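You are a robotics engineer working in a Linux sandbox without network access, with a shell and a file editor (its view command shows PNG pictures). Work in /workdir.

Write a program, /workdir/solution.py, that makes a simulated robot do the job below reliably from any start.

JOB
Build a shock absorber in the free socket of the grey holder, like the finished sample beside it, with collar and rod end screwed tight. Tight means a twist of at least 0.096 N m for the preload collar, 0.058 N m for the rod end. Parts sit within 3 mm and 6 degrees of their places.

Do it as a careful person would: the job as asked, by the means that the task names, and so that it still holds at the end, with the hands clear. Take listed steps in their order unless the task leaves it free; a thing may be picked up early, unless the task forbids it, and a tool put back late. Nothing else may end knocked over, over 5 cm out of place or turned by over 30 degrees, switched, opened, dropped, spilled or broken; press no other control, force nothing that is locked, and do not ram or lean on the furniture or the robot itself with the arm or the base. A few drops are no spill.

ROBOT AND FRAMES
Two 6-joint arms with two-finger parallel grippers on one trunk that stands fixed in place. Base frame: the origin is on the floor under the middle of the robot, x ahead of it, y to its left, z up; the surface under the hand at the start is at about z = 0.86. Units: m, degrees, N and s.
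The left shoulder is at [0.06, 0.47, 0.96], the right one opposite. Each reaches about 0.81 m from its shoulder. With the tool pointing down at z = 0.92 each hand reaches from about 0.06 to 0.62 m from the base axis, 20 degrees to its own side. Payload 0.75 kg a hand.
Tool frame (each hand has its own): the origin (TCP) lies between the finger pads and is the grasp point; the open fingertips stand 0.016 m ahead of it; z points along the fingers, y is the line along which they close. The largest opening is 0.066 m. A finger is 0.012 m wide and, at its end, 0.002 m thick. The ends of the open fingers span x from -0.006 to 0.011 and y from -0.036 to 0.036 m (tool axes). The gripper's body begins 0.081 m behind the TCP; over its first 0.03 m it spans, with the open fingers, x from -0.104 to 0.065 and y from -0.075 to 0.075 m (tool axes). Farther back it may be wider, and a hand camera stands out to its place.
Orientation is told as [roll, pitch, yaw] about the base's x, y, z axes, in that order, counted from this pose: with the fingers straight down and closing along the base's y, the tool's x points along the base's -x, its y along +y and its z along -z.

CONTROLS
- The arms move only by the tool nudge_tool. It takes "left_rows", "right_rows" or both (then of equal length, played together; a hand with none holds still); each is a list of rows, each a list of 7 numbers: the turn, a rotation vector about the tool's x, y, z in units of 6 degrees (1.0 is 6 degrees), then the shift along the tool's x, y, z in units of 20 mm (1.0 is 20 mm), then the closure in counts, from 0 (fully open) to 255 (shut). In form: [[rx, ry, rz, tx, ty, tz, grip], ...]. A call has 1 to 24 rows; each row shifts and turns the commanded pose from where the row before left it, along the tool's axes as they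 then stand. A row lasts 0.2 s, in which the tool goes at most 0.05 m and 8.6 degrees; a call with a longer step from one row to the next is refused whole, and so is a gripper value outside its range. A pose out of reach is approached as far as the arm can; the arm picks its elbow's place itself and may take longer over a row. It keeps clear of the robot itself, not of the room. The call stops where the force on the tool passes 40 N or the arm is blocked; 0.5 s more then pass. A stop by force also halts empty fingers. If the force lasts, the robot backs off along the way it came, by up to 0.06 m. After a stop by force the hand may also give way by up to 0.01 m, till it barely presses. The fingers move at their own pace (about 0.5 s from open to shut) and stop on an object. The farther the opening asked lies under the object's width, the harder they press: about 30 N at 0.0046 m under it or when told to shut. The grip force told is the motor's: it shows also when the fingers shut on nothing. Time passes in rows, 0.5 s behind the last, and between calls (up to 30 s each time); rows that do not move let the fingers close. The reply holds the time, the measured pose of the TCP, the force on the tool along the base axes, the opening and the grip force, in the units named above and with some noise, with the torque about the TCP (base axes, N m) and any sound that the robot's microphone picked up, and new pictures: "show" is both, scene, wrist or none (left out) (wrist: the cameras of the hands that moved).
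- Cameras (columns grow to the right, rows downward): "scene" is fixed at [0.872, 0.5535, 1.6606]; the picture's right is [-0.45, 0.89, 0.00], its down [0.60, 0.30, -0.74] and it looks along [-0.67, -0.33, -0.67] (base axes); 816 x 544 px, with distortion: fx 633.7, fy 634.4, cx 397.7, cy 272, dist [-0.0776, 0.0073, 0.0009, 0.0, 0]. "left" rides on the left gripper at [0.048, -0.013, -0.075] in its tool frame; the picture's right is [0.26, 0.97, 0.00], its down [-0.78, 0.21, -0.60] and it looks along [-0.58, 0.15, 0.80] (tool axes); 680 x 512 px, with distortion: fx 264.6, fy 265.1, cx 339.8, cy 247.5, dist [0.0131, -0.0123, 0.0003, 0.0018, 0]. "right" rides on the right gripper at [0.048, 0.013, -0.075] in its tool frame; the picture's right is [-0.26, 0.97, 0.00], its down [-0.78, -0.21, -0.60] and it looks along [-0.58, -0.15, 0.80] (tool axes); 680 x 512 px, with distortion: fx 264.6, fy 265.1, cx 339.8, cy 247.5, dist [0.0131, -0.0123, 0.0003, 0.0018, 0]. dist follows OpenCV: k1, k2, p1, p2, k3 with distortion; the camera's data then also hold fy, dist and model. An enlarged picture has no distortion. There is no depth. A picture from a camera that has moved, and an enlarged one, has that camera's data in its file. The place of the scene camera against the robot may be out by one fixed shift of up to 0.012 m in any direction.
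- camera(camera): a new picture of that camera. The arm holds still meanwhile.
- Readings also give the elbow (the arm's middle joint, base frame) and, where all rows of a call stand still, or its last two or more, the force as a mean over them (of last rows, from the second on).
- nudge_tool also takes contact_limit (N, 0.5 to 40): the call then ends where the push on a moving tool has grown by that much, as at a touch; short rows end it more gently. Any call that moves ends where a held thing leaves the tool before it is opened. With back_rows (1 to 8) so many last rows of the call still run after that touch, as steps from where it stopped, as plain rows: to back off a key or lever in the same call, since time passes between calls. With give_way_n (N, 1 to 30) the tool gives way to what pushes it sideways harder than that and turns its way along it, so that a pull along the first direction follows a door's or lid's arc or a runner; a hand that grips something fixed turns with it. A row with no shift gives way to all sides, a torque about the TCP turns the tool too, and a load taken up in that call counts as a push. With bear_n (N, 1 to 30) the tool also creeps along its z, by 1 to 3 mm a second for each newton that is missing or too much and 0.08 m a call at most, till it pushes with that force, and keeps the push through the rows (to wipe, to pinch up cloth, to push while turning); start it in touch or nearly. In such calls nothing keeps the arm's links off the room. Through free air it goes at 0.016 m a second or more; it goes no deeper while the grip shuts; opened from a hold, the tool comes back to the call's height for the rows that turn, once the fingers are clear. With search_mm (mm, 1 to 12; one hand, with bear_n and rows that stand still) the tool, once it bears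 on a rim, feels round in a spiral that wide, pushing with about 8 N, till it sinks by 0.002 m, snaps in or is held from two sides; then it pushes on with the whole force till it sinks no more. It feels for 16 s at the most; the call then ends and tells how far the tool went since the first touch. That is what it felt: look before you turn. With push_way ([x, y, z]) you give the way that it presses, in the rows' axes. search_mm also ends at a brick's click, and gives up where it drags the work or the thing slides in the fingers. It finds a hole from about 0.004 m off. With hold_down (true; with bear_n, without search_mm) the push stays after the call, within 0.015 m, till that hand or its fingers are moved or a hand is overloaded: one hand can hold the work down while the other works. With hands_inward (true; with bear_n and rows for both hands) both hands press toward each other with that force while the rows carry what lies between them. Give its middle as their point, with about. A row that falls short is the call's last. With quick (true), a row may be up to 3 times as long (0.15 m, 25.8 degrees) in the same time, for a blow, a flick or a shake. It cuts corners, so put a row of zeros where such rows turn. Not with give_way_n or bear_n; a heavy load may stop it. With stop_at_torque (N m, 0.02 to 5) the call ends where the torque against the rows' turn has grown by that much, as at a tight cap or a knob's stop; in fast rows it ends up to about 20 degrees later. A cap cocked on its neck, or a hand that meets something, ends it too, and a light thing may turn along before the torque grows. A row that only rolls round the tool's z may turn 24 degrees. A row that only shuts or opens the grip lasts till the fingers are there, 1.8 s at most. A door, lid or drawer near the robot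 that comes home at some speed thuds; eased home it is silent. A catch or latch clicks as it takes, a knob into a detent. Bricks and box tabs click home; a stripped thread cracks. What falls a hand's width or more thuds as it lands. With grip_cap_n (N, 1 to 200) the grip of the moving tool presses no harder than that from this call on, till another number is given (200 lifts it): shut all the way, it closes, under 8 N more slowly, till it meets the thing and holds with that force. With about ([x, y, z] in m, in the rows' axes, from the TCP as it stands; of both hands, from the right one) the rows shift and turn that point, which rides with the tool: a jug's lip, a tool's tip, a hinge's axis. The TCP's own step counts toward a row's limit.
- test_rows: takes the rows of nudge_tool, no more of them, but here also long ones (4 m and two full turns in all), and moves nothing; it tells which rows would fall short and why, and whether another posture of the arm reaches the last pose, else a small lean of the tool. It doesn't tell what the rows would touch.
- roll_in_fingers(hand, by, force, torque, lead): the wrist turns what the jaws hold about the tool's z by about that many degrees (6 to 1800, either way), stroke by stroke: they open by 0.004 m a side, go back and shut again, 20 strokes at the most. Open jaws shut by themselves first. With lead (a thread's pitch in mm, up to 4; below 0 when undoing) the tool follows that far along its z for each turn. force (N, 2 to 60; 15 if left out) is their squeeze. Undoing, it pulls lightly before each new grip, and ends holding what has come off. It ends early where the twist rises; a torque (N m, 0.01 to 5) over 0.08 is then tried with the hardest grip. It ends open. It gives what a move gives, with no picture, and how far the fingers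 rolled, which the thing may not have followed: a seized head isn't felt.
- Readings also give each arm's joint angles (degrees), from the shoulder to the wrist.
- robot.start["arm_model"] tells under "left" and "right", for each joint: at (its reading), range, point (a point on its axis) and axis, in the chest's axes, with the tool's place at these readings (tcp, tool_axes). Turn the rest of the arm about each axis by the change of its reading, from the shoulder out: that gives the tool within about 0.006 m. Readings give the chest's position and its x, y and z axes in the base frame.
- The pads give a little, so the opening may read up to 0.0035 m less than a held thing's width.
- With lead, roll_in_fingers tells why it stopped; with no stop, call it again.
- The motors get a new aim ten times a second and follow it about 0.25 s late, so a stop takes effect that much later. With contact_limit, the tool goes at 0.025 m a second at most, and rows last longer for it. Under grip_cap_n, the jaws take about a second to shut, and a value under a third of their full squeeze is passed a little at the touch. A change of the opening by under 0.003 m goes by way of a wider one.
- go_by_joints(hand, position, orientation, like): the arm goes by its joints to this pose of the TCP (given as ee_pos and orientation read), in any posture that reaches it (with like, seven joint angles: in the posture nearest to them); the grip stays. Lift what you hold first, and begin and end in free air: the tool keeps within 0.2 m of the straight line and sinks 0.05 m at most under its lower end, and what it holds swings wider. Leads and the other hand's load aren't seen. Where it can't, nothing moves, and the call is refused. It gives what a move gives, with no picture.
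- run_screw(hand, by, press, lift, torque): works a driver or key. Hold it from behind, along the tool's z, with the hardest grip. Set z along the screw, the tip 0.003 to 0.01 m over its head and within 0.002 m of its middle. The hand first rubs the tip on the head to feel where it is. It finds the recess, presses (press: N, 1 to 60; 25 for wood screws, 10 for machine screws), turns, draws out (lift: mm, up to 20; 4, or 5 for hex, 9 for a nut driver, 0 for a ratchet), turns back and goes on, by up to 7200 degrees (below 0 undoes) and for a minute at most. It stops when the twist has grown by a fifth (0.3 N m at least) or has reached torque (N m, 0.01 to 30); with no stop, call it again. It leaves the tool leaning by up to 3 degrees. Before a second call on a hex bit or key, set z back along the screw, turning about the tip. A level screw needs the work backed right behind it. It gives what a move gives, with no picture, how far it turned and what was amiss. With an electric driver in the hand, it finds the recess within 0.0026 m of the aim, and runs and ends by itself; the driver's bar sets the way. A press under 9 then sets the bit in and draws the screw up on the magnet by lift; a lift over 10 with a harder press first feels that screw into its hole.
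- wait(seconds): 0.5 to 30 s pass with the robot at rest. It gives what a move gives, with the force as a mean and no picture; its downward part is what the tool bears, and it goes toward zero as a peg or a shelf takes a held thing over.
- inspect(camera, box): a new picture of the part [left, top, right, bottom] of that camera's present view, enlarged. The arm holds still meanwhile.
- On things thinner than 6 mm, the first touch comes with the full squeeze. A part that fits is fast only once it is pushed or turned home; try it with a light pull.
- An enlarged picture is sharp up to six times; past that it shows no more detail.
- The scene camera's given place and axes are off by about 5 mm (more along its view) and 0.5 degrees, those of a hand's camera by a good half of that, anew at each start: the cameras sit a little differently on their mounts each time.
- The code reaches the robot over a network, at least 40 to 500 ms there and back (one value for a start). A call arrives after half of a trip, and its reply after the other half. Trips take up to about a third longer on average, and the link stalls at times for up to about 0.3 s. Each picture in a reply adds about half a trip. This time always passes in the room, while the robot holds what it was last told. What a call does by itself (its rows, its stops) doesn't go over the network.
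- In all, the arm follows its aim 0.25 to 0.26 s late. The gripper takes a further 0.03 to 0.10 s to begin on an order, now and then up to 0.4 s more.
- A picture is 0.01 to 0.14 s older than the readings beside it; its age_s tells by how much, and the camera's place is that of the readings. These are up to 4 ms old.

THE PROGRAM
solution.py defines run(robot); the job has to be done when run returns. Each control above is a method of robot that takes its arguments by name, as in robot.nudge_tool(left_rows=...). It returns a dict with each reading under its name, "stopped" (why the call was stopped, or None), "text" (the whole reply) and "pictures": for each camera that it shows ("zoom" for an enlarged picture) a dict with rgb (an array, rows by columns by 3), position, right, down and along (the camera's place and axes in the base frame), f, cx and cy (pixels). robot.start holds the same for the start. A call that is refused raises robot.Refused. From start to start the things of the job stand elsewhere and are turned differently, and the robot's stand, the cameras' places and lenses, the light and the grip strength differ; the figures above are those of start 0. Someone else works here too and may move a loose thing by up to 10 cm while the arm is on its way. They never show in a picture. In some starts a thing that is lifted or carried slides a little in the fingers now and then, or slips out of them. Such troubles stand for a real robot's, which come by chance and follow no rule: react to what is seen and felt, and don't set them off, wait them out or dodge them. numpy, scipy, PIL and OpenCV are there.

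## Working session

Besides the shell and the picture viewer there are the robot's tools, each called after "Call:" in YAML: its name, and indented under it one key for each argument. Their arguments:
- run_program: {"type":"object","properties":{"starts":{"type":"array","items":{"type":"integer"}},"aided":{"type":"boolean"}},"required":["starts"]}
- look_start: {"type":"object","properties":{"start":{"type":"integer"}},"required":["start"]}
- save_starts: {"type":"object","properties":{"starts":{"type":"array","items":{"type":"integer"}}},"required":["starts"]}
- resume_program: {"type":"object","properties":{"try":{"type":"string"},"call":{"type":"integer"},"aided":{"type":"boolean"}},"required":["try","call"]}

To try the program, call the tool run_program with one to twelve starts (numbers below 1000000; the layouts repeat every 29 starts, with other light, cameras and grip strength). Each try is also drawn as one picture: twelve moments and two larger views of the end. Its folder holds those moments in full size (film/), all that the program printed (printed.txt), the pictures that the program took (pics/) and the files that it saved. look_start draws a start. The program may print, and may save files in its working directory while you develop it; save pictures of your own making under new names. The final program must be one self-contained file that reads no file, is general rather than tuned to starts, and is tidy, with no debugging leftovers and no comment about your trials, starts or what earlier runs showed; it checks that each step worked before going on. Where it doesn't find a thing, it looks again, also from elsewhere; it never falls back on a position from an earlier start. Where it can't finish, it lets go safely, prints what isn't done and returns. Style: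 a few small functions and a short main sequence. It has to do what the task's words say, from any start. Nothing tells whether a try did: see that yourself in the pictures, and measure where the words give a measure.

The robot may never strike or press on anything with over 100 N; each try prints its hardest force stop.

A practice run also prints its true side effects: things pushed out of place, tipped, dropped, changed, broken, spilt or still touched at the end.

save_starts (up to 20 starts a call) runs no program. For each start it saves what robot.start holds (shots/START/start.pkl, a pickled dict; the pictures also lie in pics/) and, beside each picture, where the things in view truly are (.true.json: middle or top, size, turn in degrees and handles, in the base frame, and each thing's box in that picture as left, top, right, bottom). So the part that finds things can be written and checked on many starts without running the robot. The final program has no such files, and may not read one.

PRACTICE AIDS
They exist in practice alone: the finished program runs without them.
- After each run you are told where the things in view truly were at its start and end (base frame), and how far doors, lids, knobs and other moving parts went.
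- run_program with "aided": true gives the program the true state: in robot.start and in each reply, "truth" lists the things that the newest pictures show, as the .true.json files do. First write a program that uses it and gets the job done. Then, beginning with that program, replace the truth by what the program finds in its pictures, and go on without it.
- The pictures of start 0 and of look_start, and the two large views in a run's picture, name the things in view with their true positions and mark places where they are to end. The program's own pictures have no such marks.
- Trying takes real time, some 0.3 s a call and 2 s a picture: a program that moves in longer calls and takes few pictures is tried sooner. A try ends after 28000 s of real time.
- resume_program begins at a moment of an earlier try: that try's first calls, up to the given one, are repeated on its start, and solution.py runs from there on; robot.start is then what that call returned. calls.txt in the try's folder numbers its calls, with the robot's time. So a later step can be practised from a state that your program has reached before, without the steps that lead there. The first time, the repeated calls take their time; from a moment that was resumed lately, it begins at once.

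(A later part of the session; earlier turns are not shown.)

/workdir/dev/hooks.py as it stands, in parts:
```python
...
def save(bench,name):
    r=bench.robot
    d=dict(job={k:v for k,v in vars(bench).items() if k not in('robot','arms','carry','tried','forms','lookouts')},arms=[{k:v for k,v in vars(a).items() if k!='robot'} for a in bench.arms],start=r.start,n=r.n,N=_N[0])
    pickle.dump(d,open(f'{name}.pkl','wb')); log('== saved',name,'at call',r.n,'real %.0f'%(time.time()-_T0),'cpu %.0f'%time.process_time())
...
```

```bash
cd /workdir; cat src/f_job.py
```

```text
# ---------------------------------------------------------------- the bench

# Fingertips, heading and lean of the left hand, which the right one mirrors: lookouts in the base frame
# with their height over the bench, close views in the work frame.
LOOKOUTS = [((200, 170, 290), -10, 28), ((330, 330, 270), -60, 35), ((230, 150, 270), -10, 10), ((280, 80, 240), 0, 30)]
CLOSE_VIEWS = [((-110, 30, 200), -25, 20), ((-130, 110, 185), -55, 35), ((-170, 0, 170), 0, 30),
               ((-150, -60, 180), 15, 25), ((-120, 20, 170), -20, 40)]
SEARCHED = np.stack(np.meshgrid(np.arange(200, 640, GRID), np.arange(-500, 400, GRID), [BENCH]), -1)[:, :, 0]
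# Posts to keep clear of: the holder, the build, and the back of the bench with its tools and bottles.
HOLDER_POSTS, BUILD_POSTS = [(0, -72, 16, 146), (0, 0, 40, 8), (0, -72, 40, 8)], [(0, 0, 17, 31), (0, 0, 15, 146)]
BACK_POSTS = [(10070, 0, 10000, 36), (130, -120, 60, 108), (130, -270, 65, 75), (52, 416, 85, 85), (0, 620, 170, 110)]
BENCH_TOP = (0, 0, 10000, 0)
LEANING = [up(17) @ pose(turn=(a, b, 0)) @ up(-16) for a, b in product((0, -2, 2, -4, 4, -6, 6), repeat=2)]


class Bench:
    """What is known of the things on the bench, and how the hands move and look among them."""

    def __init__(self, robot):
        self.robot, self.arms = robot, [Arm(robot, hand) for hand in ("left", "right")]
        self.places, self.block, self.done, self.build, self.axis = {}, [], [], [], np.eye(4)
        self.forms, self.carry, self.tried, self.gripped, self.mishap = {}, None, [], False, False
        self.lookouts = cycle(product(LOOKOUTS, self.arms[::-1]))

    def other(self, arm):
        return self.arms[arm is self.arms[0]]

    def posts(self, without=None):
        """What stands about besides the build."""
        loose = [(*self.places[p.name][:2, 3], max(p.width / 2, 10), rims(p)[:, 2].max())
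                 for p in self.forms.values() if p.name in self.places and not (without and p.name == without.name)]
        return HOLDER_POSTS + BACK_POSTS + self.block + loose

    def travel(self, arm, goal, grip=None, load=()):
        """Takes a hand to the goal, once the other one is out of the way."""
        self.park(self.other(arm))
        points = np.r_[hand_points(max(arm.grip, arm.opening, grip or 0)), np.reshape(load, (-1, 3))]
        arm.follow(route(arm, arm.tool(), goal, self.posts() + BUILD_POSTS + [BENCH_TOP], points), grip)

    def park(self, arm):
        home = pose((250, arm.side * 420, BENCH + 290)) @ FINGERS_DOWN
        if norm(arm.command - home) > 1:
            if arm.sightings:
                posts = self.posts() + BUILD_POSTS
                arm.follow(route(arm, arm.tool(), arm.stand @ home, posts, hand_points(arm.opening)))
            arm.swing(home)

    def look_out(self, arm, point, heading, lean):
        mirrored = hand_pose(np.multiply(point, [1, arm.side, 1]), arm.side * heading, lean)
        self.travel(arm, arm.stand @ up(BENCH) @ mirrored, OPEN)

    def look_close(self, arm, point, heading, lean):
        goal = hand_pose(np.multiply(point, [1, arm.side, 1]) - [0, 20, 0], arm.side * heading, lean)
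        wrist = apply(goal, [0, 0, -200]) - apply(arm.stand, arm.pivots[1])
        too_far = max(norm(wrist[:2]) - np.sqrt(580 ** 2 - wrist[2] ** 2), 0)
        self.travel(arm, pose(-too_far * unit(wrist * [1, 1, 0])) @ goal, OPEN)

    def find_mount(self, arm):
        """Learns how the camera sits on the hand."""
        mounts = []
        for point, heading, _ in LOOKOUTS:
            self.look_out(arm, point, heading, 0)
            mounts.append(arm.find_mount())
            if mounts[-1].score > 0.6:
                break
        arm.mount = max(mounts, key=lambda found: found.score).pose

    def find_holder(self):
        """Puts the work frame on the holder, which it knows by the sample's spring."""
        for lookout, arm in product(LOOKOUTS, self.arms[::-1]):
            self.look_out(arm, *lookout)
            stand, area = arm.stand, apply(arm.stand, SEARCHED)
            for place in likely_places(arm.look(area[::20, ::20], 0), SAMPLE_SPRING, area)[:3]:
                arm.stand = SAMPLE_AT @ pose(-place) @ stand
                if arm.sight(45):
                    self.other(arm).stand = arm.stand
                    return
            arm.stand = stand
        raise Trouble("the holder is not to be seen")

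    def calibrate(self, arm):
        """Learns from close views of the holder how far the arm's readings err."""
        for view in 2 * CLOSE_VIEWS:
            if len(arm.sightings) < 5:
                self.look_close(arm, *view)
                arm.sight(25 if arm.sightings else 45)
        if len(arm.sightings) < 3:
            raise Trouble("the holder is not seen well enough")

    def survey(self):
        """Looks over the bench from one lookout after the other, until it knows where all loose parts are."""
        for lookout, arm in islice(self.lookouts, 2 * len(LOOKOUTS)):
            self.look_out(arm, *lookout)
            arm.sight(15, self.build)
            area = apply(arm.stand, SEARCHED) * [1, 1, 0]
            screens = moved(drum(19, 0, 150), SAMPLE_AT) + drum(19, 0, 150 if self.build else 32)
            view = arm.look(area[::20, ::20], 0, screens)
            for part in self.missing():
                self.spot(arm, part, view, area)
            if not self.missing():
                return

    def missing(self):
        return [part for part in PARTS if part.name not in [*self.places, *self.done]]

    def spot(self, arm, part, view, area):
        """Looks closer where a view hints at the part, which after a mishap may also have fallen over."""
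        finds, taken = [], [post for post in self.posts() if part.shape is not BODY or post not in self.block]
        for form in [part] + [fallen(part, *fall) for fall in FALLS.get(part.name, ()) if self.mishap]:
            for hint in [hint for hint in likely_places(view, form, area) if gap(hint[None], taken) > -3][:3]:
                found = arm.see(form, placings(form, hint), 20, [15, 15, 1.5, 0.3, 0.3, 10], enough=0)
                place = found.pose[:3, 3] * [1, 1, 0]
                plausible = norm(place - hint) < 24 and gap(place[None], taken) > -3
                if plausible and found.score > (0.52 if form.tilt else 0.45):
                    finds.append((found.score, form, pose(place, (0, 0, twist(found.pose)[5]))))
                    break
        if finds:
            _, form, T = max(finds, key=lambda entry: entry[0])
            self.forms[part.name], self.places[part.name] = form, T
            self.block = self.block or [(*T[:2, 3], 29, 26)] * (form.shape is BODY)

    def locate(self, part):
        """Tells whether the part stands loose on the bench, and looks for it if need be."""
        if part.name not in self.places:
            self.survey()
        return part.name in self.places

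    def free_spot(self, part):
        """An empty spot in front of the holder, as near the robot's middle as may be."""
        spots = np.array([(x, y, 0) for x in (-140, -110) for y in range(-220, 221, 20)])
        return max(spots, key=lambda spot: min(gap(spot[None], self.posts(part)), 85 if part.tilt else 55)
                   - 0.1 * abs(apply(inv(self.arms[0].stand), spot)[1]))

    def empty_hands(self):
        """Puts back a part that trouble has left in a hand, and opens fingers that may have shut on the thin rod."""
        carry = self.carry
        try:
            if carry and carry.holding(anew=True):
                carry.set_down(carry.source[:3, 3], carry.way.take)
        finally:
            if carry and carry.arm.grip == 0:
                let_go(carry.arm, carry.part)

    def sight(self, arm, screens):
        if arm.sight(15, self.build + screens):
            self.axis = np.eye(4)

    def find_axis(self, arm, screens):
        """Measures how the build, or else the empty socket, stands."""
        shape, ends = (self.build, [45 * UP, 126 * UP]) if self.build else (HOLDER, [0 * UP, 45 * UP])
        found = arm.measure(shape, [self.axis], ends, 6, [1.2, 1.2, 0.8, 0.7, 0.7, 2], screens, 0.45)
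        if self.build and found.score < 0.47:
            other = arm.measure(shape, LEANING, ends, 3, [1.5, 1.5, 1.5, 1, 1, 2], screens, 0)
            found = other if other.score > found.score + 0.04 else found
        if found.score > 0.35:
            self.axis = found.pose

    def leans(self):
        return bool(self.build) and norm(twist(self.axis)[3:5]) > 2.8

    def seated(self, arm, part, height):
        """Checks that the part sits on the build near this height; tells its pose there."""
        if self.build:
            self.find_axis(arm, moved(drum(part.width / 2, part.foot, part.height), self.axis @ up(height)))
        if self.leans():
            raise Trouble("the build leans in its socket")
        guesses = [self.axis @ up(height + z) for z in (0, -3, 3)]
        found = arm.see(part, guesses, 2, [1, 1, 3, 1, 1, 10], moved(self.build, self.axis), 0.5)
        where = inv(self.axis) @ found.pose
        if found.score < 0.4 or norm(where[:2, 3]) > 3 or not part.seat - 2.5 < where[2, 3] < part.rest + 2.5:
            raise Trouble(f"the {part.name} is not seen in its place")
        return where


# ---------------------------------------------------------------- carrying a part

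HEADINGS = range(-110, 111, 5)
LEAST_ROOM = -10  # the posts are wider than the things that they stand for
Way = namedtuple("Way", "score margin arm lean take put")


def passing_height(part):
    """The least height at which the part passes over what it goes on."""
    return 30 - part.foot if part.shape is BODY else 126.2


def stances(part, source, target):
    """Headings and leans of the hand to take the part, each with those that it may then be put with."""
    yaw = twist(source)[5]
    if part.tilt < LYING:
        any_turn = part.shape is not BODY
        return [((take, lean), [(put, lean) for put in HEADINGS if any_turn or abs(take - yaw - put) <= 2.5])
                for lean, take in product(range(15, 51, 5), HEADINGS)]
    if target is None:  # taken from behind its top, a fallen part stands up as the hand leans forward
        return [((yaw, lean - part.tilt), [(put, lean) for put in range(-90, 91, 60)]) for lean in range(15, 61, 5)]
    return [((wrap(yaw + flip), lean), [(wrap(twist(target)[5] + flip), lean)])
            for flip, lean in product((0, 180), range(-35, 16, 10))]


def plan_way(bench, part, form, source, target=None):
    """The roomiest fresh way to see and take the part at the source and set it on the build, or at a target."""
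    tried = [way for way, place in bench.tried if norm((place - source)[:2, 3]) < 15]
    points, posts, ways = hand_points(part.width + 18), bench.posts(part), []
    ends = [(source[:3, 3] + form.hold * UP, (0, 35), posts + BUILD_POSTS),
            (part.hold * UP, (part.seat, passing_height(part) + 20), posts) if target is None
            else (target[:3, 3] + form.hold * UP, (0, 30), posts + BUILD_POSTS)]

    @lru_cache(None)
    def merit(arm, end, heading, lean):
        place, heights, posts = ends[end]
        aside = abs(heading - outward(arm, place))
        tools = [hand_pose(place + z * UP, heading, lean) for z in heights]
        margin = min(165 - aside, *(room(arm, T, points, posts) for T in tools))
        unseen = max(blocked(arm, T, place, posts) for T in tools) if end == 0 else 0
        return min(margin, 16, 3 * margin - 20) - unseen - 0.04 * aside - max(aside - 110, 0) * (lean > 0), margin

    for arm, ((take, lean), puts) in product(bench.arms, stances(form, source, target)):
        worn = sum(1.5 + 3 * (abs(take - way.take) < 20) for way in tried if way.arm is arm)
        for put, last_lean in puts:
            scores, margins = zip(merit(arm, 0, take, lean), merit(arm, 1, put, last_lean))
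            ways.append(Way(sum(scores) - 0.15 * abs(last_lean - 30) - worn, min(margins), arm, lean, take, put))
    return max(ways, key=lambda way: way.score)


def let_go(arm, part):
    arm.set_grip(part.width + 14)
    arm.move(pose(12 * UP - 25 * ahead(heading_of(arm.tool()))) @ arm.tool(), 8)


class Carry:
    """One hand with one part, from taking it to letting it go; `held` is the part's pose in the tool frame."""

    def __init__(self, bench, part, way):
        self.bench, self.part, self.way, self.arm = bench, part, way, way.arm
        self.form, self.source, self.held = bench.forms[part.name], bench.places[part.name], None

    def deliver(self, spot=None):
        """Takes the part and sets it on the build, or down at a spot."""
        self.bench.carry = self
        self.bench.tried.append((self.way, self.source))
        self.pick()
        if spot is None:
            self.set_in()
        else:
            self.set_down(spot, self.way.put)

    def holding(self, anew=False):
        if self.held is None or self.arm.grip > 0:
            return False
        if anew:
            self.arm.set_grip(0, self.part.squeeze, 7)
        return self.arm.opening > 4.5

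    def find(self, radius, spread, least):
        """Measures the part on the bench from close by."""
        part, expected = self.part, self.source
        found = self.arm.see(self.form, [expected], radius, spread)
        if found.score < least - 0.08 * (part.height > 30 and not self.form.tilt):  # tall parts stand before clutter
            self.bench.places.clear()
            raise Trouble(f"the {part.name} is not where it was seen")
        self.source = self.bench.places[part.name] = found.pose
        if norm((found.pose - expected)[:2, 3]) > 15:
            raise Trouble(f"the {part.name} has moved")

    def pick(self):
        arm, part, forward = self.arm, self.part, ahead(self.way.take)

        def grasp(above=0):
            spot = apply(self.source, self.form.hold * UP) + (0.5 if part.height < 30 else 4) * forward
            return hand_pose(spot + above * (UP - 0.5 * forward), self.way.take, self.way.lean)

        self.bench.travel(arm, grasp(35), OPEN)
        self.find(10, [5, 5, 1.5, 0.3, 0.3, 10], 0.48)
        arm.move(grasp(8), 10, part.width + 18)
        self.find(2, [2, 2, 1, 0.3, 0.3, 3], 0.38)
        arm.sink(CORNER, apply(grasp(), CORNER), 4)
        arm.settle(CORNER, apply(grasp(), CORNER), 1.2, tries=2)
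        arm.set_grip(0, part.squeeze, 7)
        self.bench.gripped = True
        self.held = inv(arm.tool()) @ self.bench.places.pop(part.name) @ self.form.lie
        self.held[1, 3] -= apply(self.held, part.hold * UP)[1]
        taken = apply(self.held, part.hold * UP)
        arm.move(up(40) @ arm.tool(), 8)
        self.check()
        if norm(apply(self.held, part.hold * UP) - taken) > 15:
            raise Trouble(f"the {part.name} slips in the fingers")

    def check(self, screens=()):
        """Measures how the part lies in the hand; it may have slid or swung between the pads."""
        if not self.holding():
            raise Trouble(f"the {self.part.name} is not in the hand")
        tool, spread = self.arm.tool(), [1.5, 1.5, 1.5, 2, 2, 10]
        slid = [up(-z) @ tool @ self.held for z in (4, 6, 8, 10, 2, 12, -3, -6)]
        slipped = [up(-z) @ tool @ self.held for z in (24, 15, 19, 29, 34)]
        swung = [tool @ up(10) @ pose(turn=(0, angle, 0)) @ up(-10) @ self.held
                 for angle in sorted(range(-30, 31, 6), key=abs)]
        found = self.arm.see(self.part, [tool @ self.held], 2, spread, screens, 0)
        for search in ((slid, 2, spread), (slipped, 4, [3, 3, 3, 4, 4, 10]), (swung, 8, [5, 2, 5, 8, 8, 10])):
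            if found.score < 0.62:
                other = self.arm.see(self.part, *search, screens, 0)
                found = other if other.score > max(found.score + 0.05, 0.56) else found
        if found.score > 0.4:
            self.held = inv(tool) @ found.pose

    def shape(self):
        return moved(self.part.shape, self.arm.tool() @ self.held)

    def tool_for(self, T, heading):
        """The tool pose that holds the part at T, turned about its axis to suit the heading."""
        yaw = heading - heading_of(T @ inv(self.held))
        return T @ up(0, 60 * round(yaw / 60) if self.part.shape is BODY else yaw) @ inv(self.held)

    def travel(self, goal):
        self.bench.travel(self.arm, goal, load=apply(self.held, rims(self.part)))
        self.check()

    def set_down(self, spot, heading):
        """Sets the part on the bench as it was taken, but as upright as the room for the hand allows."""
        arm, part, points = self.arm, self.part, hand_points(self.part.width + 14)

        def over(height):
            planned = hand_pose(spot + self.form.hold * UP, heading, self.way.lean)
            best = planned if self.form.tilt else self.tool_for(pose(spot), heading)
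            roomy = [T for T in [best, *between(best, planned, turn=3)] if room(arm, T, points, self.bench.posts()) > 0]
            return up(height) @ [*roomy, planned][0]

        self.travel(over(30))
        arm.move(over(25), 6)
        arm.sink(CORNER, apply(over(-2), CORNER), 4)
        let_go(arm, part)
        self.bench.places[part.name] = pose(spot, (0, 0, twist(self.source)[5] + heading - self.way.take))

    def lower(self, axis, aside):
        """Lowers the part along the axis; tells whether it came to rest there, or left the fingers on the way."""
        arm, part, gripped = self.arm, self.part, self.arm.opening
        foot = apply(self.held, part.foot * UP)

        def spot(height):
            return apply(axis, (height + part.foot) * UP) + aside

        try:
            arm.sink(foot, spot(part.meet + 2.5), 7)
            arm.settle(foot, spot(part.meet), 0.5)
            if arm.sink(foot, spot(max(part.meet - 4, part.rest - 1)), 2.5):
                arm.sink(foot, spot(part.rest), 7)
            self.check(moved(self.bench.build or SOCKET, axis))
        except Trouble:
            self.holding(anew=True)
        height = (inv(axis) @ arm.tool() @ self.held)[2, 3]
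        return arm.opening < gripped - 3 or height < min(part.rest + 2.5, (part.rest + part.meet) / 2)

    def set_in(self):
        """Brings the part over the build, lowers it to where it rests and lets go."""
        arm, part, bench = self.arm, self.part, self.bench

        def over(height):
            return self.tool_for(bench.axis @ up(passing_height(part) + height), self.way.put)

        self.travel(pose(-60 * ahead(self.way.put)) @ over(20))
        bench.sight(arm, self.shape())
        arm.move(over(20), 10)
        for beyond in (0, 0, 1, -1):  # the camera is least sure of the distance
            arm.move(over(7), 3)
            self.check()
            bench.find_axis(arm, self.shape())
            if self.lower(bench.axis, beyond * ahead(self.way.put)):
                return let_go(arm, part)
            arm.move(over(20), 10)
        raise Trouble(f"the {part.name} does not go on")


def bring(bench, part):
    """Takes the part to the build, by way of a free spot if that gives more room; tells which arm did."""
    form, source = bench.forms[part.name], bench.places[part.name]
    way = plan_way(bench, part, form, source)
    if way.margin < 8 and (part.shape is not BODY or form.tilt > LYING):
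        spot, laid = bench.free_spot(form), fallen(part, 91, 30) if part.shape is BODY else form
        pairs = [(plan_way(bench, part, form, source, T), plan_way(bench, part, laid, T)) for T in placings(form, spot)]
        first, then = max(pairs, key=lambda ways: ways[0].score + ways[1].score)
        if min(first.margin, then.margin) > max(way.margin + 3, LEAST_ROOM):
            Carry(bench, part, first).deliver(spot)
            way, bench.forms[part.name] = then, laid
    if way.margin < LEAST_ROOM:
        bench.places.clear()
        raise Trouble(f"there is no room to take the {part.name}")
    Carry(bench, part, way).deliver()
    return way.arm


# ---------------------------------------------------------------- screwing

def plan_strokes(bench, part, height, wanted=()):
    """The arm, lean and headings for a long clockwise stroke round the build, if possible from a wanted heading on."""
    points, strokes = hand_points(part.width + 14), []
    for arm, lean in product(bench.arms, range(20, 56, 5)):
        easiest = outward(arm, np.zeros(3))
        free = [h for h in HEADINGS if room(arm, hand_pose(height * UP, h, lean), points, bench.posts()) > 9]
        for run in np.split(free, np.flatnonzero(np.diff(free) > 5) + 1):
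            strokes += [(min(first - last, 105) - abs(lean - 35) - 0.3 * max(first - easiest, easiest - last)
                         + 100 * any(last + 35 < heading < first + 10 for heading in wanted), (arm, lean, first, last))
                        for first in run for last in run if first > last + 15]
    if not strokes:
        raise Trouble(f"there is no room to turn the {part.name}")
    return max(strokes, key=lambda entry: entry[0])[1]


class Screwing:
    """One hand that screws a part down the build; `where` is the part's pose on the build."""

    def __init__(self, bench, part, where):
        self.bench, self.part, self.where, self.flat = bench, part, where, part.shape is ROD_END
        self.hold = 10 if self.flat else 0.5
        self.arm, self.lean, self.first, self.last = plan_strokes(bench, part, part.seat + self.hold, self.on_faces())
        self.heading, self.torques = (self.first + self.last) / 2, []
        self.axes = {self.heading: np.eye(4)}  # the build as seen from each heading, since the arm's error varies

    def at(self, heading):
        headings = sorted(self.axes)
        spots = np.array([apply(self.axes[h], (self.where[2, 3] + self.hold) * UP) for h in headings])
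        spot = [np.interp(heading, headings, values) for values in spots.T]
        return hand_pose(spot + self.flat * ahead(heading), heading, self.lean)

    def swing(self, end, above=0, **options):
        headings = np.linspace(self.heading, end, int(abs(end - self.heading) / 7) + 2)
        self.arm.follow([up(above) @ self.at(heading) for heading in headings], **options)
        self.heading = end

    def look(self):
        nearest = min(self.axes, key=lambda heading: abs(heading - self.heading))
        self.bench.axis = self.axes[nearest]
        self.where = self.bench.seated(self.arm, self.part, self.where[2, 3])
        self.axes = {heading: axis for heading, axis in self.axes.items() if abs(heading - self.heading) > 15}
        self.axes[self.heading] = self.bench.axis

    def on_seat(self):
        return self.where[2, 3] < self.part.seat + 1

    def eye_heading(self):
        return twist(self.bench.axis @ self.where)[5]

    def on_faces(self):
        """The headings at which the pads meet the faces of a seated eye, which give more purchase than its rim."""
        return [self.eye_heading() % 180 + turn for turn in (90, -90, -270) if self.flat and self.on_seat()]

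    def start_heading(self):
        """Where the next stroke begins; an eye is taken squarely."""
        squares = self.on_faces() + [self.first - (self.first - self.eye_heading()) % 90] * self.flat
        usable = [heading for heading in squares if self.last + 30 < heading < self.first + 15]
        return min([*usable[:1], self.first])

    def idle_torque(self):
        """What the torque reads at this heading while the part turns freely."""
        def within(span):
            return [torque for heading, torque in self.torques if abs(heading - self.heading) < span]

        return max(np.median([0.02, 0.02] + within(span)) for span in (20, 360))

    def stroke(self, start, end):
        """Grips the part and turns it until it resists; tells the torque that it withstood."""
        arm, part = self.arm, self.part
        self.swing(start)
        arm.settle(CORNER, apply(self.at(start), CORNER), 2, 1.8, 3)
        arm.hold_on()
        arm.set_grip(0)
        for stage in np.linspace(start, end, int((start - end) / 36) + 2)[1:]:  # a tight part rolls the fingers off
            self.swing(stage, -1, free=False)
            if not self.on_seat():
                self.torques.append((stage, arm.torque()))
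            idle = self.idle_torque()
            torque = arm.torque(4) - idle if arm.torque() - idle > 0.6 * part.torque else 0
            if torque > part.torque * (0.6 if self.flat else 1):
                break
        on_part = arm.opening > part.width - 8
        self.swing(self.heading, grip=part.width + 14, free=False)
        self.where = self.where @ up(0, self.heading - start)
        return torque * on_part

    def screw_down(self):
        """Turns until the part, on its seat, keeps resisting or lagging behind; tells the torque felt twice."""
        tight, torques, wary, turns_on_seat = [], [], self.flat and self.on_seat(), 0
        for count in range(1, 121):
            start = self.start_heading()
            torques.append(self.stroke(start, max(start - 33, self.last) if wary else self.last))
            resists = torques[-1] > 0.6 * self.part.torque
            if resists or wary or count % 3 == 0:
                self.look()
            lags = wary and 17 < (self.eye_heading() - self.heading) % 90 < 60
            turns_on_seat += self.on_seat() * (start - self.heading) / 360
            tight.append(self.on_seat() and (torques[-1] > self.part.torque or lags or turns_on_seat > 4))
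            wary = self.flat and self.on_seat() and (wary or resists)
            if sum(tight[-5:]) == 3:
                return sorted(torques[-5:])[-2]
        raise Trouble(f"the {self.part.name} does not get tight")

    def tighten(self):
        bench, arm, part = self.bench, self.arm, self.part
        bench.travel(arm, pose(20 * UP - 40 * ahead(self.heading)) @ self.at(self.heading), part.width + 14)
        bench.sight(arm, moved(part.shape, self.where))
        self.look()
        try:
            arm.move(self.at(self.heading), 6)
            for heading in (self.last, self.heading, self.first):
                self.swing(heading)
                self.look()
            return self.screw_down()
        finally:
            let_go(arm, part)


def screw_tight(bench, part, where):
    """Screws the part home, and takes a fresh hold if the fingers slipped before they felt its torque."""
    screwing = Screwing(bench, part, where)
    torque = screwing.tighten()
    if torque <= part.torque:
        torque = max(torque, Screwing(bench, part, screwing.where).tighten())
    print(f"The {part.name} is screwed home; the fingers felt a twist of {torque:.2f} N m.")


def straighten(bench, part):
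    """Takes a build that leans in its socket by its top, and stands it up."""
    arm, lean, first, last = plan_strokes(bench, part, 122)
    heading = (first + last) / 2

    def top():
        return hand_pose(apply(bench.axis, 122 * UP) + 3 * ahead(heading), heading, lean)

    bench.travel(arm, pose(20 * UP - 45 * ahead(heading)) @ top(), part.width + 14)
    bench.sight(arm, [])
    bench.find_axis(arm, [])
    if bench.leans():
        try:
            arm.move(top(), 6)
            arm.set_grip(0, 10, 7)
            bench.axis = np.eye(4)
            arm.move(top(), 2)
        finally:
            let_go(arm, part)


# ---------------------------------------------------------------- the job

def mount(bench, part):
    """Puts one part in its place for good, with a fresh look and a new try after any trouble."""
    looks = 0  # how often the part is yet to be sought on the build rather than on the bench
    bench.tried, bench.gripped = [], False
    for attempt in range(10):
        try:
            bench.empty_hands()
            if bench.leans():
                straighten(bench, part)
                looks += 1
            if looks < 1 and bench.locate(part):
                arm, looks = bring(bench, part), 2
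            else:
                arm, looks = bench.arms[attempt % 2], looks - 1
                bench.look_close(arm, *CLOSE_VIEWS[attempt % len(CLOSE_VIEWS)])
                bench.sight(arm, [])
            where, looks = bench.seated(arm, part, part.rest), 2
            if part.torque:
                screw_tight(bench, part, where)
            if part.shape is not STOP and part.shape is not SPRING:  # these sit too loosely to show the axis
                bench.build = bench.build + moved(part.shape, up(part.seat))
            return bench.done.append(part.name)
        except (Trouble, bench.robot.Refused) as trouble:
            print(f"A try at the {part.name} was broken off: {trouble}.")
            reason, bench.mishap = trouble, bench.mishap or bench.gripped
    raise reason


def withdraw(bench):
    for arm in bench.arms:
        try:
            bench.empty_hands()
            bench.park(arm)
        except (Trouble, bench.robot.Refused) as trouble:
            print(f"The {arm.hand} hand could not be parked: {trouble}.")


def run(robot):
    bench = Bench(robot)
    try:
        withdraw(bench)
        for arm in bench.arms:
            bench.find_mount(arm)
        bench.find_holder()
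        for arm in bench.arms[::-1]:
            bench.calibrate(arm)
        for part in PARTS:
            mount(bench, part)
        print("The shock absorber is built.")
    except (Trouble, robot.Refused) as trouble:
        print(f"Not done: {', '.join(p.name for p in PARTS if p.name not in bench.done)}; {trouble}.")
    withdraw(bench)
```

View /workdir/runs/048_start237/film.png

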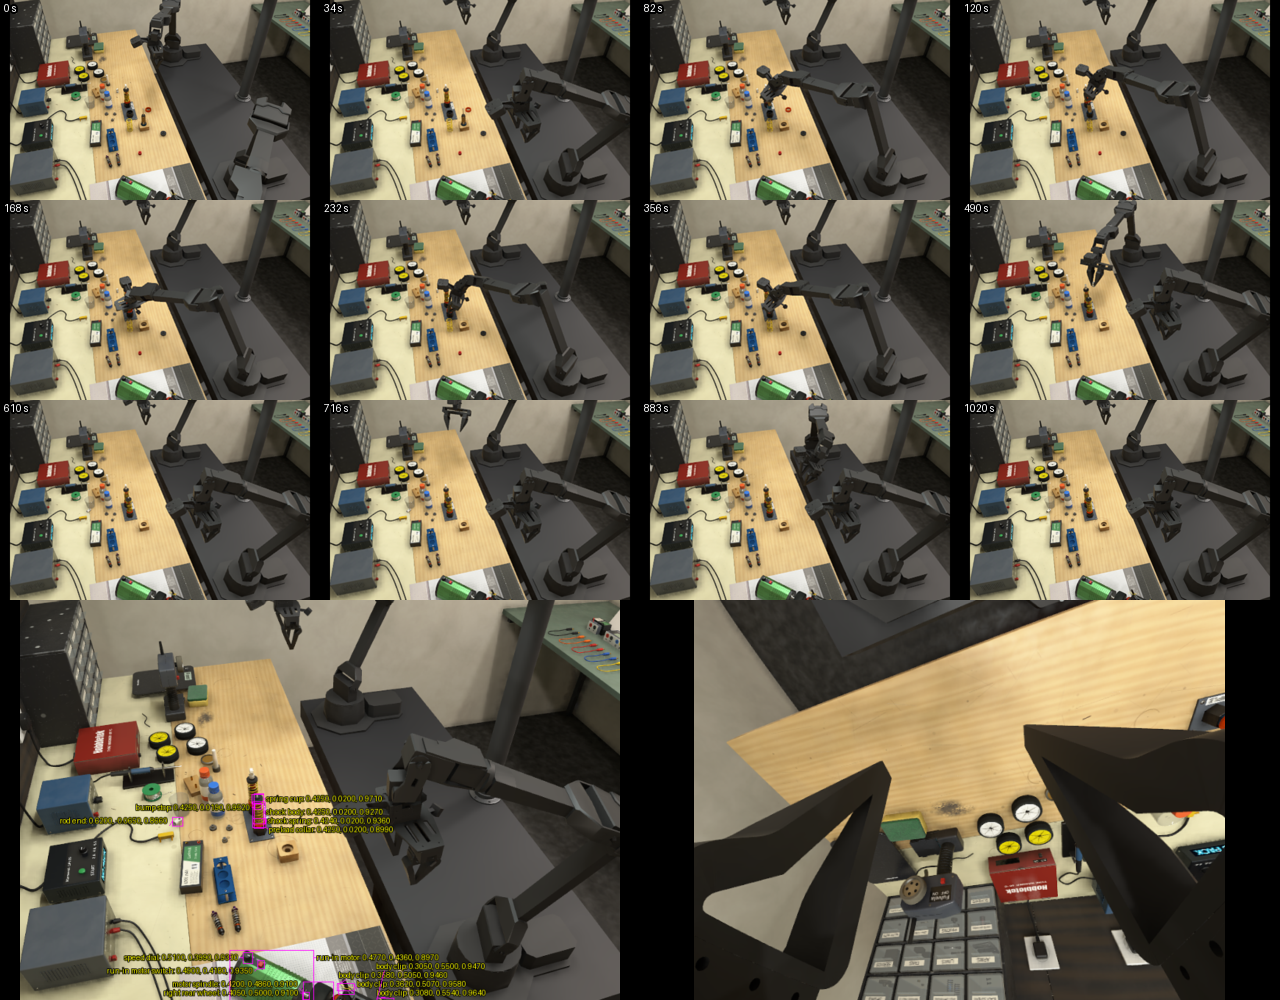

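```bash
cd /workdir; awk '$2>520 && $2<640' runs/048_start237/calls.txt | awk '{printf "%s:%s:%s ", $1,$2,substr($4,1,3)} END{print ""}'; ls runs/048_start237/pics | wc -l; ls runs/048_start237/pics | sed -n '1,6p'; ls runs/048_start237/pics | tail -3; sed -n 1,400p src/d_arm.py
```

```text
433:523.7:nud 434:523.7:ins 435:524.5:ins 436:524.6:ins 437:524.9:ins 438:527.7:nud 439:527.7:ins 440:528.4:ins 441:528.5:ins 442:528.6:ins 443:528.8:ins 444:529.0:ins 445:529.3:ins 446:529.5:ins 447:529.8:ins 448:530.0:ins 449:530.3:ins 450:533.4:nud 451:534.3:go_ 452:538.1:nud 453:538.1:ins 454:538.8:ins 455:538.9:ins 456:539.1:ins 457:539.2:ins 458:539.4:ins 459:539.7:ins 460:539.9:ins 461:540.1:ins 462:540.4:ins 463:540.6:ins 464:544.5:nud 465:545.3:go_ 466:549.3:nud 467:549.3:ins 468:550.1:ins 469:550.2:ins 470:550.4:ins 471:550.5:ins 472:550.7:ins 473:550.9:ins 474:551.2:ins 475:551.4:ins 476:551.6:ins 477:551.9:ins 478:555.8:nud 479:556.6:go_ 480:559.6:nud 481:559.7:ins 482:560.4:ins 483:560.5:ins 484:560.6:ins 485:560.8:ins 486:561.0:ins 487:561.2:ins 488:561.5:ins 489:561.7:ins 490:561.9:ins 491:562.2:ins 492:565.3:nud 493:566.1:go_ 494:569.1:nud 495:569.2:ins 496:569.9:ins 497:570.0:ins 498:570.1:ins 499:570.3:ins 500:570.5:ins 501:570.8:ins 502:571.0:ins 503:571.2:ins 504:571.5:ins 505:571.7:ins 506:575.0:nud 507:575.8:go_ 508:579.2:nud 509:579.2:ins 510:579.9:ins 511:580.1:ins 512:580.2:ins 513:580.4:ins 514:580.6:ins 515:580.8:ins 516:581.0:ins 517:581.3:ins 518:581.5:ins 519:581.7:ins 520:582.0:ins 521:585.5:nud 522:586.3:go_ 523:589.7:nud 524:589.8:ins 525:590.5:ins 526:590.7:ins 527:590.8:ins 528:591.0:ins 529:591.2:ins 530:591.4:ins 531:591.6:ins 532:591.9:ins 533:595.4:nud 534:596.3:go_ 535:599.2:nud 536:599.3:ins 537:600.0:ins 538:600.2:ins 539:600.3:ins 540:600.5:ins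 541:600.6:ins 542:600.8:ins 543:601.1:ins 544:604.0:nud 545:604.1:ins 546:604.8:ins 547:604.9:ins 548:605.2:ins 549:609.6:nud 550:610.4:go_ 551:613.4:nud 552:613.4:ins 553:614.2:ins 554:614.3:ins 555:614.5:ins 556:614.6:ins 557:614.9:ins 558:615.1:ins 559:615.3:ins 560:615.6:ins 561:615.9:ins 562:616.1:ins 563:620.2:nud 564:620.2:ins 565:620.4:ins 566:623.3:nud 567:624.1:go_ 568:627.9:nud 569:627.9:ins 570:628.7:ins 571:628.9:ins 572:629.0:ins 573:629.2:ins 574:629.4:ins 575:629.6:ins 576:629.9:ins 577:630.2:ins 578:630.5:ins 579:630.6:ins 580:630.8:ins 581:634.8:nud 582:635.6:go_ 583:639.6:nud 584:639.6:ins 
1252
000_left.json
000_left.png
000_right.json
000_right.png
000_scene.json
000_scene.png
998_zoom.png
999_zoom.json
999_zoom.png


# ---------------------------------------------------------------- arms

JOINTS = [0, 1, 3, 4, 5, 6]
SAG = np.array([0, 2.05, 1.5, 5, 3, 0])  # how far a joint gives under the hand, per metre of lever
STICK = np.array([0.12, 0.65, 0.1, 0, 0, 0])  # how far friction lets a joint trail its command
FINGERS_DOWN = pose(turn=(0, 180, 0))
CORNER, FRONT_CORNER = np.array([(9.5, 0, 15.8), (-1.3, 0, 15.8)])  # of the fingertips, tool frame
OPEN, BENCH = 66, 860


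def hand_pose(point, heading, lean):
    """The tool with its fingertips' lower corner at the point, leaning forward along the heading."""
    corner = CORNER if lean >= 0 else FRONT_CORNER
    return pose(point, (0, 0, heading)) @ pose(turn=(0, -lean, 0)) @ FINGERS_DOWN @ pose(-corner)


def heading_of(T):
    return np.degrees(np.arctan2(-T[0, 1], T[1, 1]))


def between(A, B, shift=25, turn=6):
    """Evenly spaced poses from A, which is left out, to B."""
    x = twist(inv(A) @ B)
    count = max(1, int(np.ceil(max(norm(x[:3]) / shift, norm(x[3:]) / turn))))
    return [A @ screw(x * (i + 1) / count) for i in range(count)]


def zoom_box(picture, camera, points, margin):
    """The part of a camera's picture that holds these points with a margin (mm) round them."""
    seen = apply(inv(camera), points)
    depth = np.maximum(seen[:, 2:], 20)
    uv = [picture["cx"], picture["cy"]] + picture["f"] * seen[:, :2] / depth
    size, pad = np.array(picture["rgb"].shape[1::-1]), margin * picture["f"] / depth
    low, high = np.clip((uv - pad).min(0), 0, size), np.clip((uv + pad).max(0), 0, size)
    extent = size * np.clip(((high - low) / size).max(), 1 / 6, 1)
    corner = np.clip((low + high - extent) / 2, 0, size - extent)
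    return [int(v) for v in (*corner, *(corner + extent))]


class Arm:
    """One arm: turns poses in the work frame into rows, and readings into poses in the work frame."""

    def __init__(self, robot, hand):
        start, model = robot.start, robot.start["arm_model"][hand]
        self.robot, self.hand, self.side = robot, hand, 1 if hand == "left" else -1
        chest = 1000 * np.array(start["chest position"])
        self.axes, self.pivots = unit(np.array(model["axis"])[JOINTS]), 1000 * np.array(model["point"])[JOINTS] + chest
        self.zero, self.range = np.array(model["at"])[JOINTS], np.array(model["range"])[JOINTS].T
        self.tool_zero = pose(1000 * np.array(model["tcp"]) + chest,
                              Rotation.from_matrix(np.transpose(model["tool_axes"])).as_rotvec(degrees=True))
        self.stand, self.offsets, self.mount, self.sightings = up(-BENCH), np.zeros(6), np.eye(4), []
        self.bias, self.way, self.grip, self.lens = np.zeros(6), np.zeros(6), OPEN, start["pictures"][hand]
        self.read(start)
        self.told_camera = inv(self.reading) @ camera_pose(self.lens)
        self.command = self.forward(self.q + self.sag(self.q))[0]

    def forward(self, q):
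        """The tool's pose in the base frame, and its twist per degree of each joint."""
        T, axes, pivots = np.eye(4), [], []
        for axis, pivot, angle in zip(self.axes, self.pivots, q - self.zero):
            axes.append(T[:3, :3] @ axis)
            pivots.append(apply(T, pivot))
            step = pose(turn=axis * angle)
            step[:3, 3] = pivot - apply(step, pivot)
            T = T @ step
        T = T @ self.tool_zero
        return T, np.c_[np.radians(np.cross(axes, T[:3, 3] - np.array(pivots))), axes].T

    def backward(self, T, q):
        for _ in range(25):
            now, jacobian = self.forward(q)
            error = np.r_[T[:3, 3] - now[:3, 3], twist(T @ inv(now))[3:]]
            step = np.linalg.solve(jacobian.T @ jacobian + 1e-4 * np.eye(6), jacobian.T @ error)
            q = q + step * min(1, 20 / (abs(step).max() + 1e-9))
            if abs(step).max() < 1e-3:
                break
        return q

    def sag(self, q):
        T, jacobian = self.forward(q)
        weight = T[:3, :3] @ [-20, 0, -110]
        return SAG * (np.degrees(jacobian[2]) + np.cross(jacobian[3:].T, weight)[:, 2]) / 1000

    def tool(self, q=None):
        return self.stand @ self.forward((self.q if q is None else q) + self.offsets)[0]

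    def joints(self, T, near):
        return self.backward(inv(self.stand) @ T, near + self.offsets) - self.offsets

    def read(self, reply):
        turn = Rotation.from_euler("xyz", reply[self.hand + "_orientation"], degrees=True).as_rotvec(degrees=True)
        self.reading = pose(1000 * np.array(reply[self.hand + "_ee_pos"]), turn) @ FINGERS_DOWN
        self.q = self.backward(self.reading, np.array(reply[self.hand + "_joint angles"])[JOINTS])
        self.opening, self.reply = 1000 * reply[self.hand + "_opening"], reply

    def lead(self, q):
        """How far the command has to lie beyond these joint angles for the arm to get there."""
        return self.sag(q) + self.bias + STICK * self.way

    def send(self, commands, grip=None, **options):
        """Plays commanded base-frame poses as rows."""
        self.grip = self.grip if grip is None else grip
        while commands:
            chain = [self.command]
            for T in commands:
                chain += between(chain[-1], T, 48, 8.4)
            chain, commands = chain[:25], chain[25:]
            steps = [twist(inv(A) @ B) for A, B in zip(chain, chain[1:])]
            rows = [[*(x[3:] / 6), *(x[:3] / 20), max(255 * (1 - self.grip / 65.9), 0)] for x in steps]
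            self.read(self.robot.nudge_tool(**{self.hand + "_rows": np.array(rows).tolist()}, **options))
            cut_short = self.reply["stopped"] or "out of reach" in self.reply["text"]
            self.command = self.forward(self.q + self.lead(self.q))[0] if cut_short else chain[-1]
            if self.reply["stopped"]:
                raise Trouble(self.reply["stopped"])

    def follow(self, path, grip=None, free=True):
        """Moves the tool through work-frame poses; a free move also teaches how far the joints fall short."""
        q, commands = self.q, []
        for T in path:
            q, last = self.joints(T, q), q
            self.way = np.where(abs(q - last) > 0.08, np.sign(q - last), self.way)
            commands.append(self.forward(q + self.lead(q))[0])
        self.send(commands, grip)
        if free:
            self.bias = np.clip(self.bias + 0.4 * np.clip(q - self.q, -1.5, 1.5), -2.5, 2.5)

    def hold_on(self):
        """Makes the next move go on from the present command without a jump."""
        self.bias = np.clip(self.bias + self.backward(self.command, self.q) - self.q - self.lead(self.q), -2.5, 2.5)

    def move(self, T, stride, grip=None):
        self.follow(between(self.tool(), T, stride), grip)

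    def edge(self, shift):
        """Shifts the tool by a few mm from its command; the level part goes by the joints that stick least."""
        q = self.backward(self.command, self.q)
        jacobian, ease = self.forward(q)[1], np.array([0, 0, 0.15, 1, 1, 0])
        level = self.stand[:3, :3] @ jacobian[:3] * ease * [[1], [1], [0.3]]
        step = ease * np.linalg.lstsq(np.r_[level, 0.2 * np.eye(6)], np.r_[shift[:2], np.zeros(7)], rcond=None)[0]
        step += np.linalg.solve(jacobian, np.r_[self.stand[2, :3] * shift[2], 0, 0, 0])
        if step[1] * self.way[1] < 0:
            step[1], self.way[1] = step[1] - 1.6 * STICK[1] * self.way[1], -self.way[1]
        goal = self.forward(q + np.clip(step, -5, 5))[0]
        self.send([goal @ up(0, 1), goal])  # the roll makes the arm heed a small step

    def settle(self, point, goal, within, height=np.inf, tries=8):
        """Brings a point of the tool frame near a goal, sideways and in height; each step lands a little off."""
        for _ in range(tries):
            error = goal - apply(self.tool(), point)
            if norm(error[:2]) < within and abs(error[2]) < height:
                break
            self.edge(np.clip(0.7 * error * [1, 1, abs(error[2]) > height], -5, 5))

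    def sink(self, point, goal, stride):
        """Lowers a point of the tool frame to a goal, keeping it over the goal; tells whether it got there."""
        lag = 0
        while lag < 16 and (lag < 3 or self.reply[self.hand + "_ft_force"][2] < 6):
            error = goal - apply(self.tool(), point)
            if error[2] > -0.8:
                return True
            step = max(error[2], -stride)
            self.edge(np.r_[np.clip(0.6 * error[:2], -1, 1), step])
            lag = max(lag - step - (goal - apply(self.tool(), point) - error)[2], 0)
        return False

    def set_grip(self, opening, force=200, rows=3):
        self.send([self.command] * rows, opening, grip_cap_n=force)

    def torque(self, waits=0):
        """The clockwise torque (N m) that the fingers put on an upright thing, as a mean over some waits."""
        replies = [self.robot.wait(seconds=0.5) for _ in range(waits)] or [self.reply]
        moment = np.mean([reply[self.hand + "_moment"] for reply in replies], 0)
        return moment @ self.reading[:3, 2] / self.reading[2, 2]  # the last joint has the least friction

    def swing(self, T):
        """A free move by the joints to a base-frame pose, which also makes the command known again."""
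        angles = Rotation.from_matrix((T @ FINGERS_DOWN)[:3, :3]).as_euler("xyz", degrees=True)
        position, like = (T[:3, 3] / 1000).tolist(), list(self.robot.start[self.hand + "_joint angles"])
        self.read(self.robot.go_by_joints(hand=self.hand, position=position, orientation=angles.tolist(), like=like))
        self.command, self.bias = T, np.zeros(6)

    def look(self, points, margin, screens=()):
        """A view from the hand's camera, enlarged round these work-frame points."""
        tool = self.tool()
        box = zoom_box(self.lens, tool @ self.mount @ self.told_camera, np.reshape(points, (-1, 3)), margin)
        picture = self.robot.inspect(camera=self.hand, box=box)["pictures"]["zoom"]
        camera = tool @ self.mount @ inv(self.reading) @ camera_pose(picture)
        return View(picture, camera, [*moved(fingers(self.opening), tool), *screens])

    def find_mount(self):
        """Measures from the open fingers how the camera sits on the hand."""
        tool, shape = self.tool(), fingers(self.opening)
        view = self.look(apply(tool, [(0, y, z) for y in (-35, 35) for z in (16, -12)]), 12)
        view.screens = []
        starts = [scan(view, shape, [tool @ pose((x, 0, z)) for x in range(-8, 9, 4)], 14)[1]
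                  for z in range(-21, 22, 3)]
        found = max((fit(view, shape, tool, T, [6, 6, 8, 0.2, 0.2, 0.2]) for T in starts), key=lambda f: f.score)
        return found._replace(pose=inv(found.pose) @ tool @ self.mount)

    def measure(self, shape, guesses, ends, radius, spread, screens, enough):
        """Looks for a shape near the guessed poses, and farther off if it fits badly there."""
        best = None
        for radius, spread in ((radius, spread), (radius + 10, np.multiply(spread, [4, 4, 3, 2, 2, 1]))):
            view = self.look(apply(guesses[0], ends), 17 + radius, screens)
            found = fit(view, shape, *scan(view, shape, guesses, radius), spread)
            best = found if best is None or found.score > best.score + 0.05 else best
            if best.score > enough:
                break
        return best

    def see(self, part, guesses, radius, spread, screens=(), enough=0.55):
        turned = [T @ up(0, yaw) for T in guesses for yaw in part.yaws]
        spread = np.maximum(spread, [0, 0, 3, 3, 3, 0]) if part.tilt else spread
        ends = apply(part.lie, [part.foot * UP, part.height * UP])
        return self.measure(part.shape, turned, ends, radius, spread, screens, enough)

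    def sight(self, radius, screens=()):
        """Looks at the holder to learn where the hand truly is; tells whether it was there."""
        corners = [(x, y, z) for x in (-30, 30) for y, z in ((-100, 0), (30, 0), (-72, 140))]
        view = self.look(corners, 5 + radius / 2, screens)
        ray, doubt = unit(view.camera[:3, 3] - [0, 0, 40]), radius / 20
        guesses = [up(40) @ pose(ray * nearer * doubt, ray * roll * doubt) @ up(-40)
                   for roll in (0, -2, 2, -4, 4) for nearer in (0, -12, 12)]
        found = fit(view, HOLDER, np.eye(4), scan(view, HOLDER, guesses, radius, 3)[1], [30] * 3 + [5] * 3, 12)
        if found.score > 0.5:
            self.learn(inv(found.pose) @ self.tool(), found.doubt)
        return found.score > 0.5

    def learn(self, tool, doubt):
        """Takes in where the tool was seen to be, and refits the joints' offsets and the arm's stand."""
        weight = np.linalg.cholesky(inv(doubt + np.diag([0.5, 0.5, 0.5, 0.2, 0.2, 0.2]) ** 2)).T
        self.sightings.append((self.q, inv(tool), weight))
        usual = np.array([0.5, 0.4, 0.4, 2, 1.5, 2.5, 200, 200, 4, 0.4, 0.4, 3])
        upright = pose([*inv(self.stand)[:2, 3], BENCH])

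        def errors(x):
            stand = inv(upright @ screw(x[6:]))
            seen = [w @ twist(stand @ self.forward(q + x[:6])[0] @ back) for q, back, w in self.sightings]
            return np.r_[np.ravel(seen), x / usual]

        x = least_squares(errors, np.r_[self.offsets, np.zeros(6)], method="lm").x
        x = least_squares(errors, x, loss="soft_l1", x_scale=usual, max_nfev=10).x
        self.offsets, self.stand = x[:6], inv(upright @ screw(x[6:]))
        local = np.diag([1.2, 1.2, 1.2, 0.35, 0.35, 0.35]) ** 2
        self.stand = screw(local @ inv(local + doubt) @ twist(tool @ inv(self.tool()))) @ self.stand
```

```bash
cd /workdir; awk '$2>440 && $2<525' runs/048_start237/calls.txt | awk '{printf "%s:%s:%s ", $1,$2,substr($4,1,3)} END{print ""}'; cat runs/048_start237/pics/999_zoom.json | cut -c1-600; ls runs/048_start237/pics | grep png | sed -n '1,12p;100,106p'
cat > /tmp/mont.py <<'E'
import sys,glob,os
from PIL import Image, ImageDraw
run,a,b,out=sys.argv[1],int(sys.argv[2]),int(sys.argv[3]),sys.argv[4]
fs=sorted((int(os.path.basename(f).split('_')[0]),f) for f in glob.glob(f'runs/{run}/pics/*_zoom.png'))
fs=[(n,f) for n,f in fs if a<=n<=b]
W,H=340,256;c=4
im=Image.new('RGB',(W*c,H*((len(fs)+c-1)//c)))
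for i,(n,f) in enumerate(fs):
    t=Image.open(f).convert('RGB').resize((W,H)); ImageDraw.Draw(t).text((4,4),str(n),fill=(255,0,0)); im.paste(t,(W*(i%c),H*(i//c)))
im.save(out); print([n for n,f in fs])
E
python3 /tmp/mont.py 048_start237 385 425 /tmp/m.png
```

```text
349:441.5:nud 350:441.6:ins 351:442.6:nud 352:443.6:nud 353:444.5:nud 354:447.7:nud 355:449.5:nud 356:449.5:ins 357:451.9:nud 358:451.9:ins 359:452.1:ins 360:454.7:nud 361:456.0:nud 362:456.1:ins 363:456.2:ins 364:457.4:nud 365:458.3:nud 366:459.3:nud 367:460.2:nud 368:461.2:nud 369:462.1:nud 370:463.1:nud 371:463.1:ins 372:464.6:nud 373:466.0:nud 374:466.1:ins 375:466.2:ins 376:471.1:nud 377:471.9:go_ 378:475.6:nud 379:475.6:ins 380:476.9:nud 381:477.0:ins 382:478.0:nud 383:479.0:nud 384:480.0:nud 385:480.9:nud 386:484.1:nud 387:485.8:nud 388:485.9:ins 389:486.1:ins 390:486.3:ins 391:486.6:ins 392:486.8:ins 393:489.7:nud 394:489.7:ins 395:489.9:ins 396:490.1:ins 397:490.3:ins 398:492.9:nud 399:494.4:nud 400:494.5:ins 401:494.7:ins 402:494.9:ins 403:495.2:ins 404:495.5:ins 405:496.6:nud 406:497.5:nud 407:498.5:nud 408:499.5:nud 409:500.4:nud 410:501.4:nud 411:502.4:nud 412:503.3:nud 413:504.3:nud 414:505.2:nud 415:506.2:nud 416:507.2:nud 417:507.3:ins 418:507.5:ins 419:507.9:ins 420:508.1:ins 421:509.7:nud 422:511.1:nud 423:511.1:ins 424:511.3:ins 425:511.6:ins 426:514.0:nud 427:514.0:ins 428:514.6:ins 429:514.8:ins 430:515.1:ins 431:518.9:nud 432:519.7:go_ 433:523.7:nud 434:523.7:ins 435:524.5:ins 436:524.6:ins 437:524.9:ins 
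{"position": [0.1658, -0.1512, 1.2111], "right": [0.0242, 0.999, 0.0382], "down": [0.7229, -0.0439, 0.6896], "along": [0.6906, 0.011, -0.7232], "f": 1325.3, "cx": 1340.0, "cy": 1269.8, "age_s": 0.015}
000_left.png
000_right.png
000_scene.png
005_zoom.png
009_zoom.png
011_zoom.png
012_zoom.png
015_zoom.png
017_zoom.png
020_zoom.png
022_zoom.png
025_zoom.png
1081_zoom.png
1082_zoom.png
1083_zoom.png
1085_zoom.png
1086_zoom.png
1087_zoom.png
1088_zoom.png
[385, 388, 389, 392, 394, 400, 402, 403, 406, 407, 415, 419, 420, 424]
```

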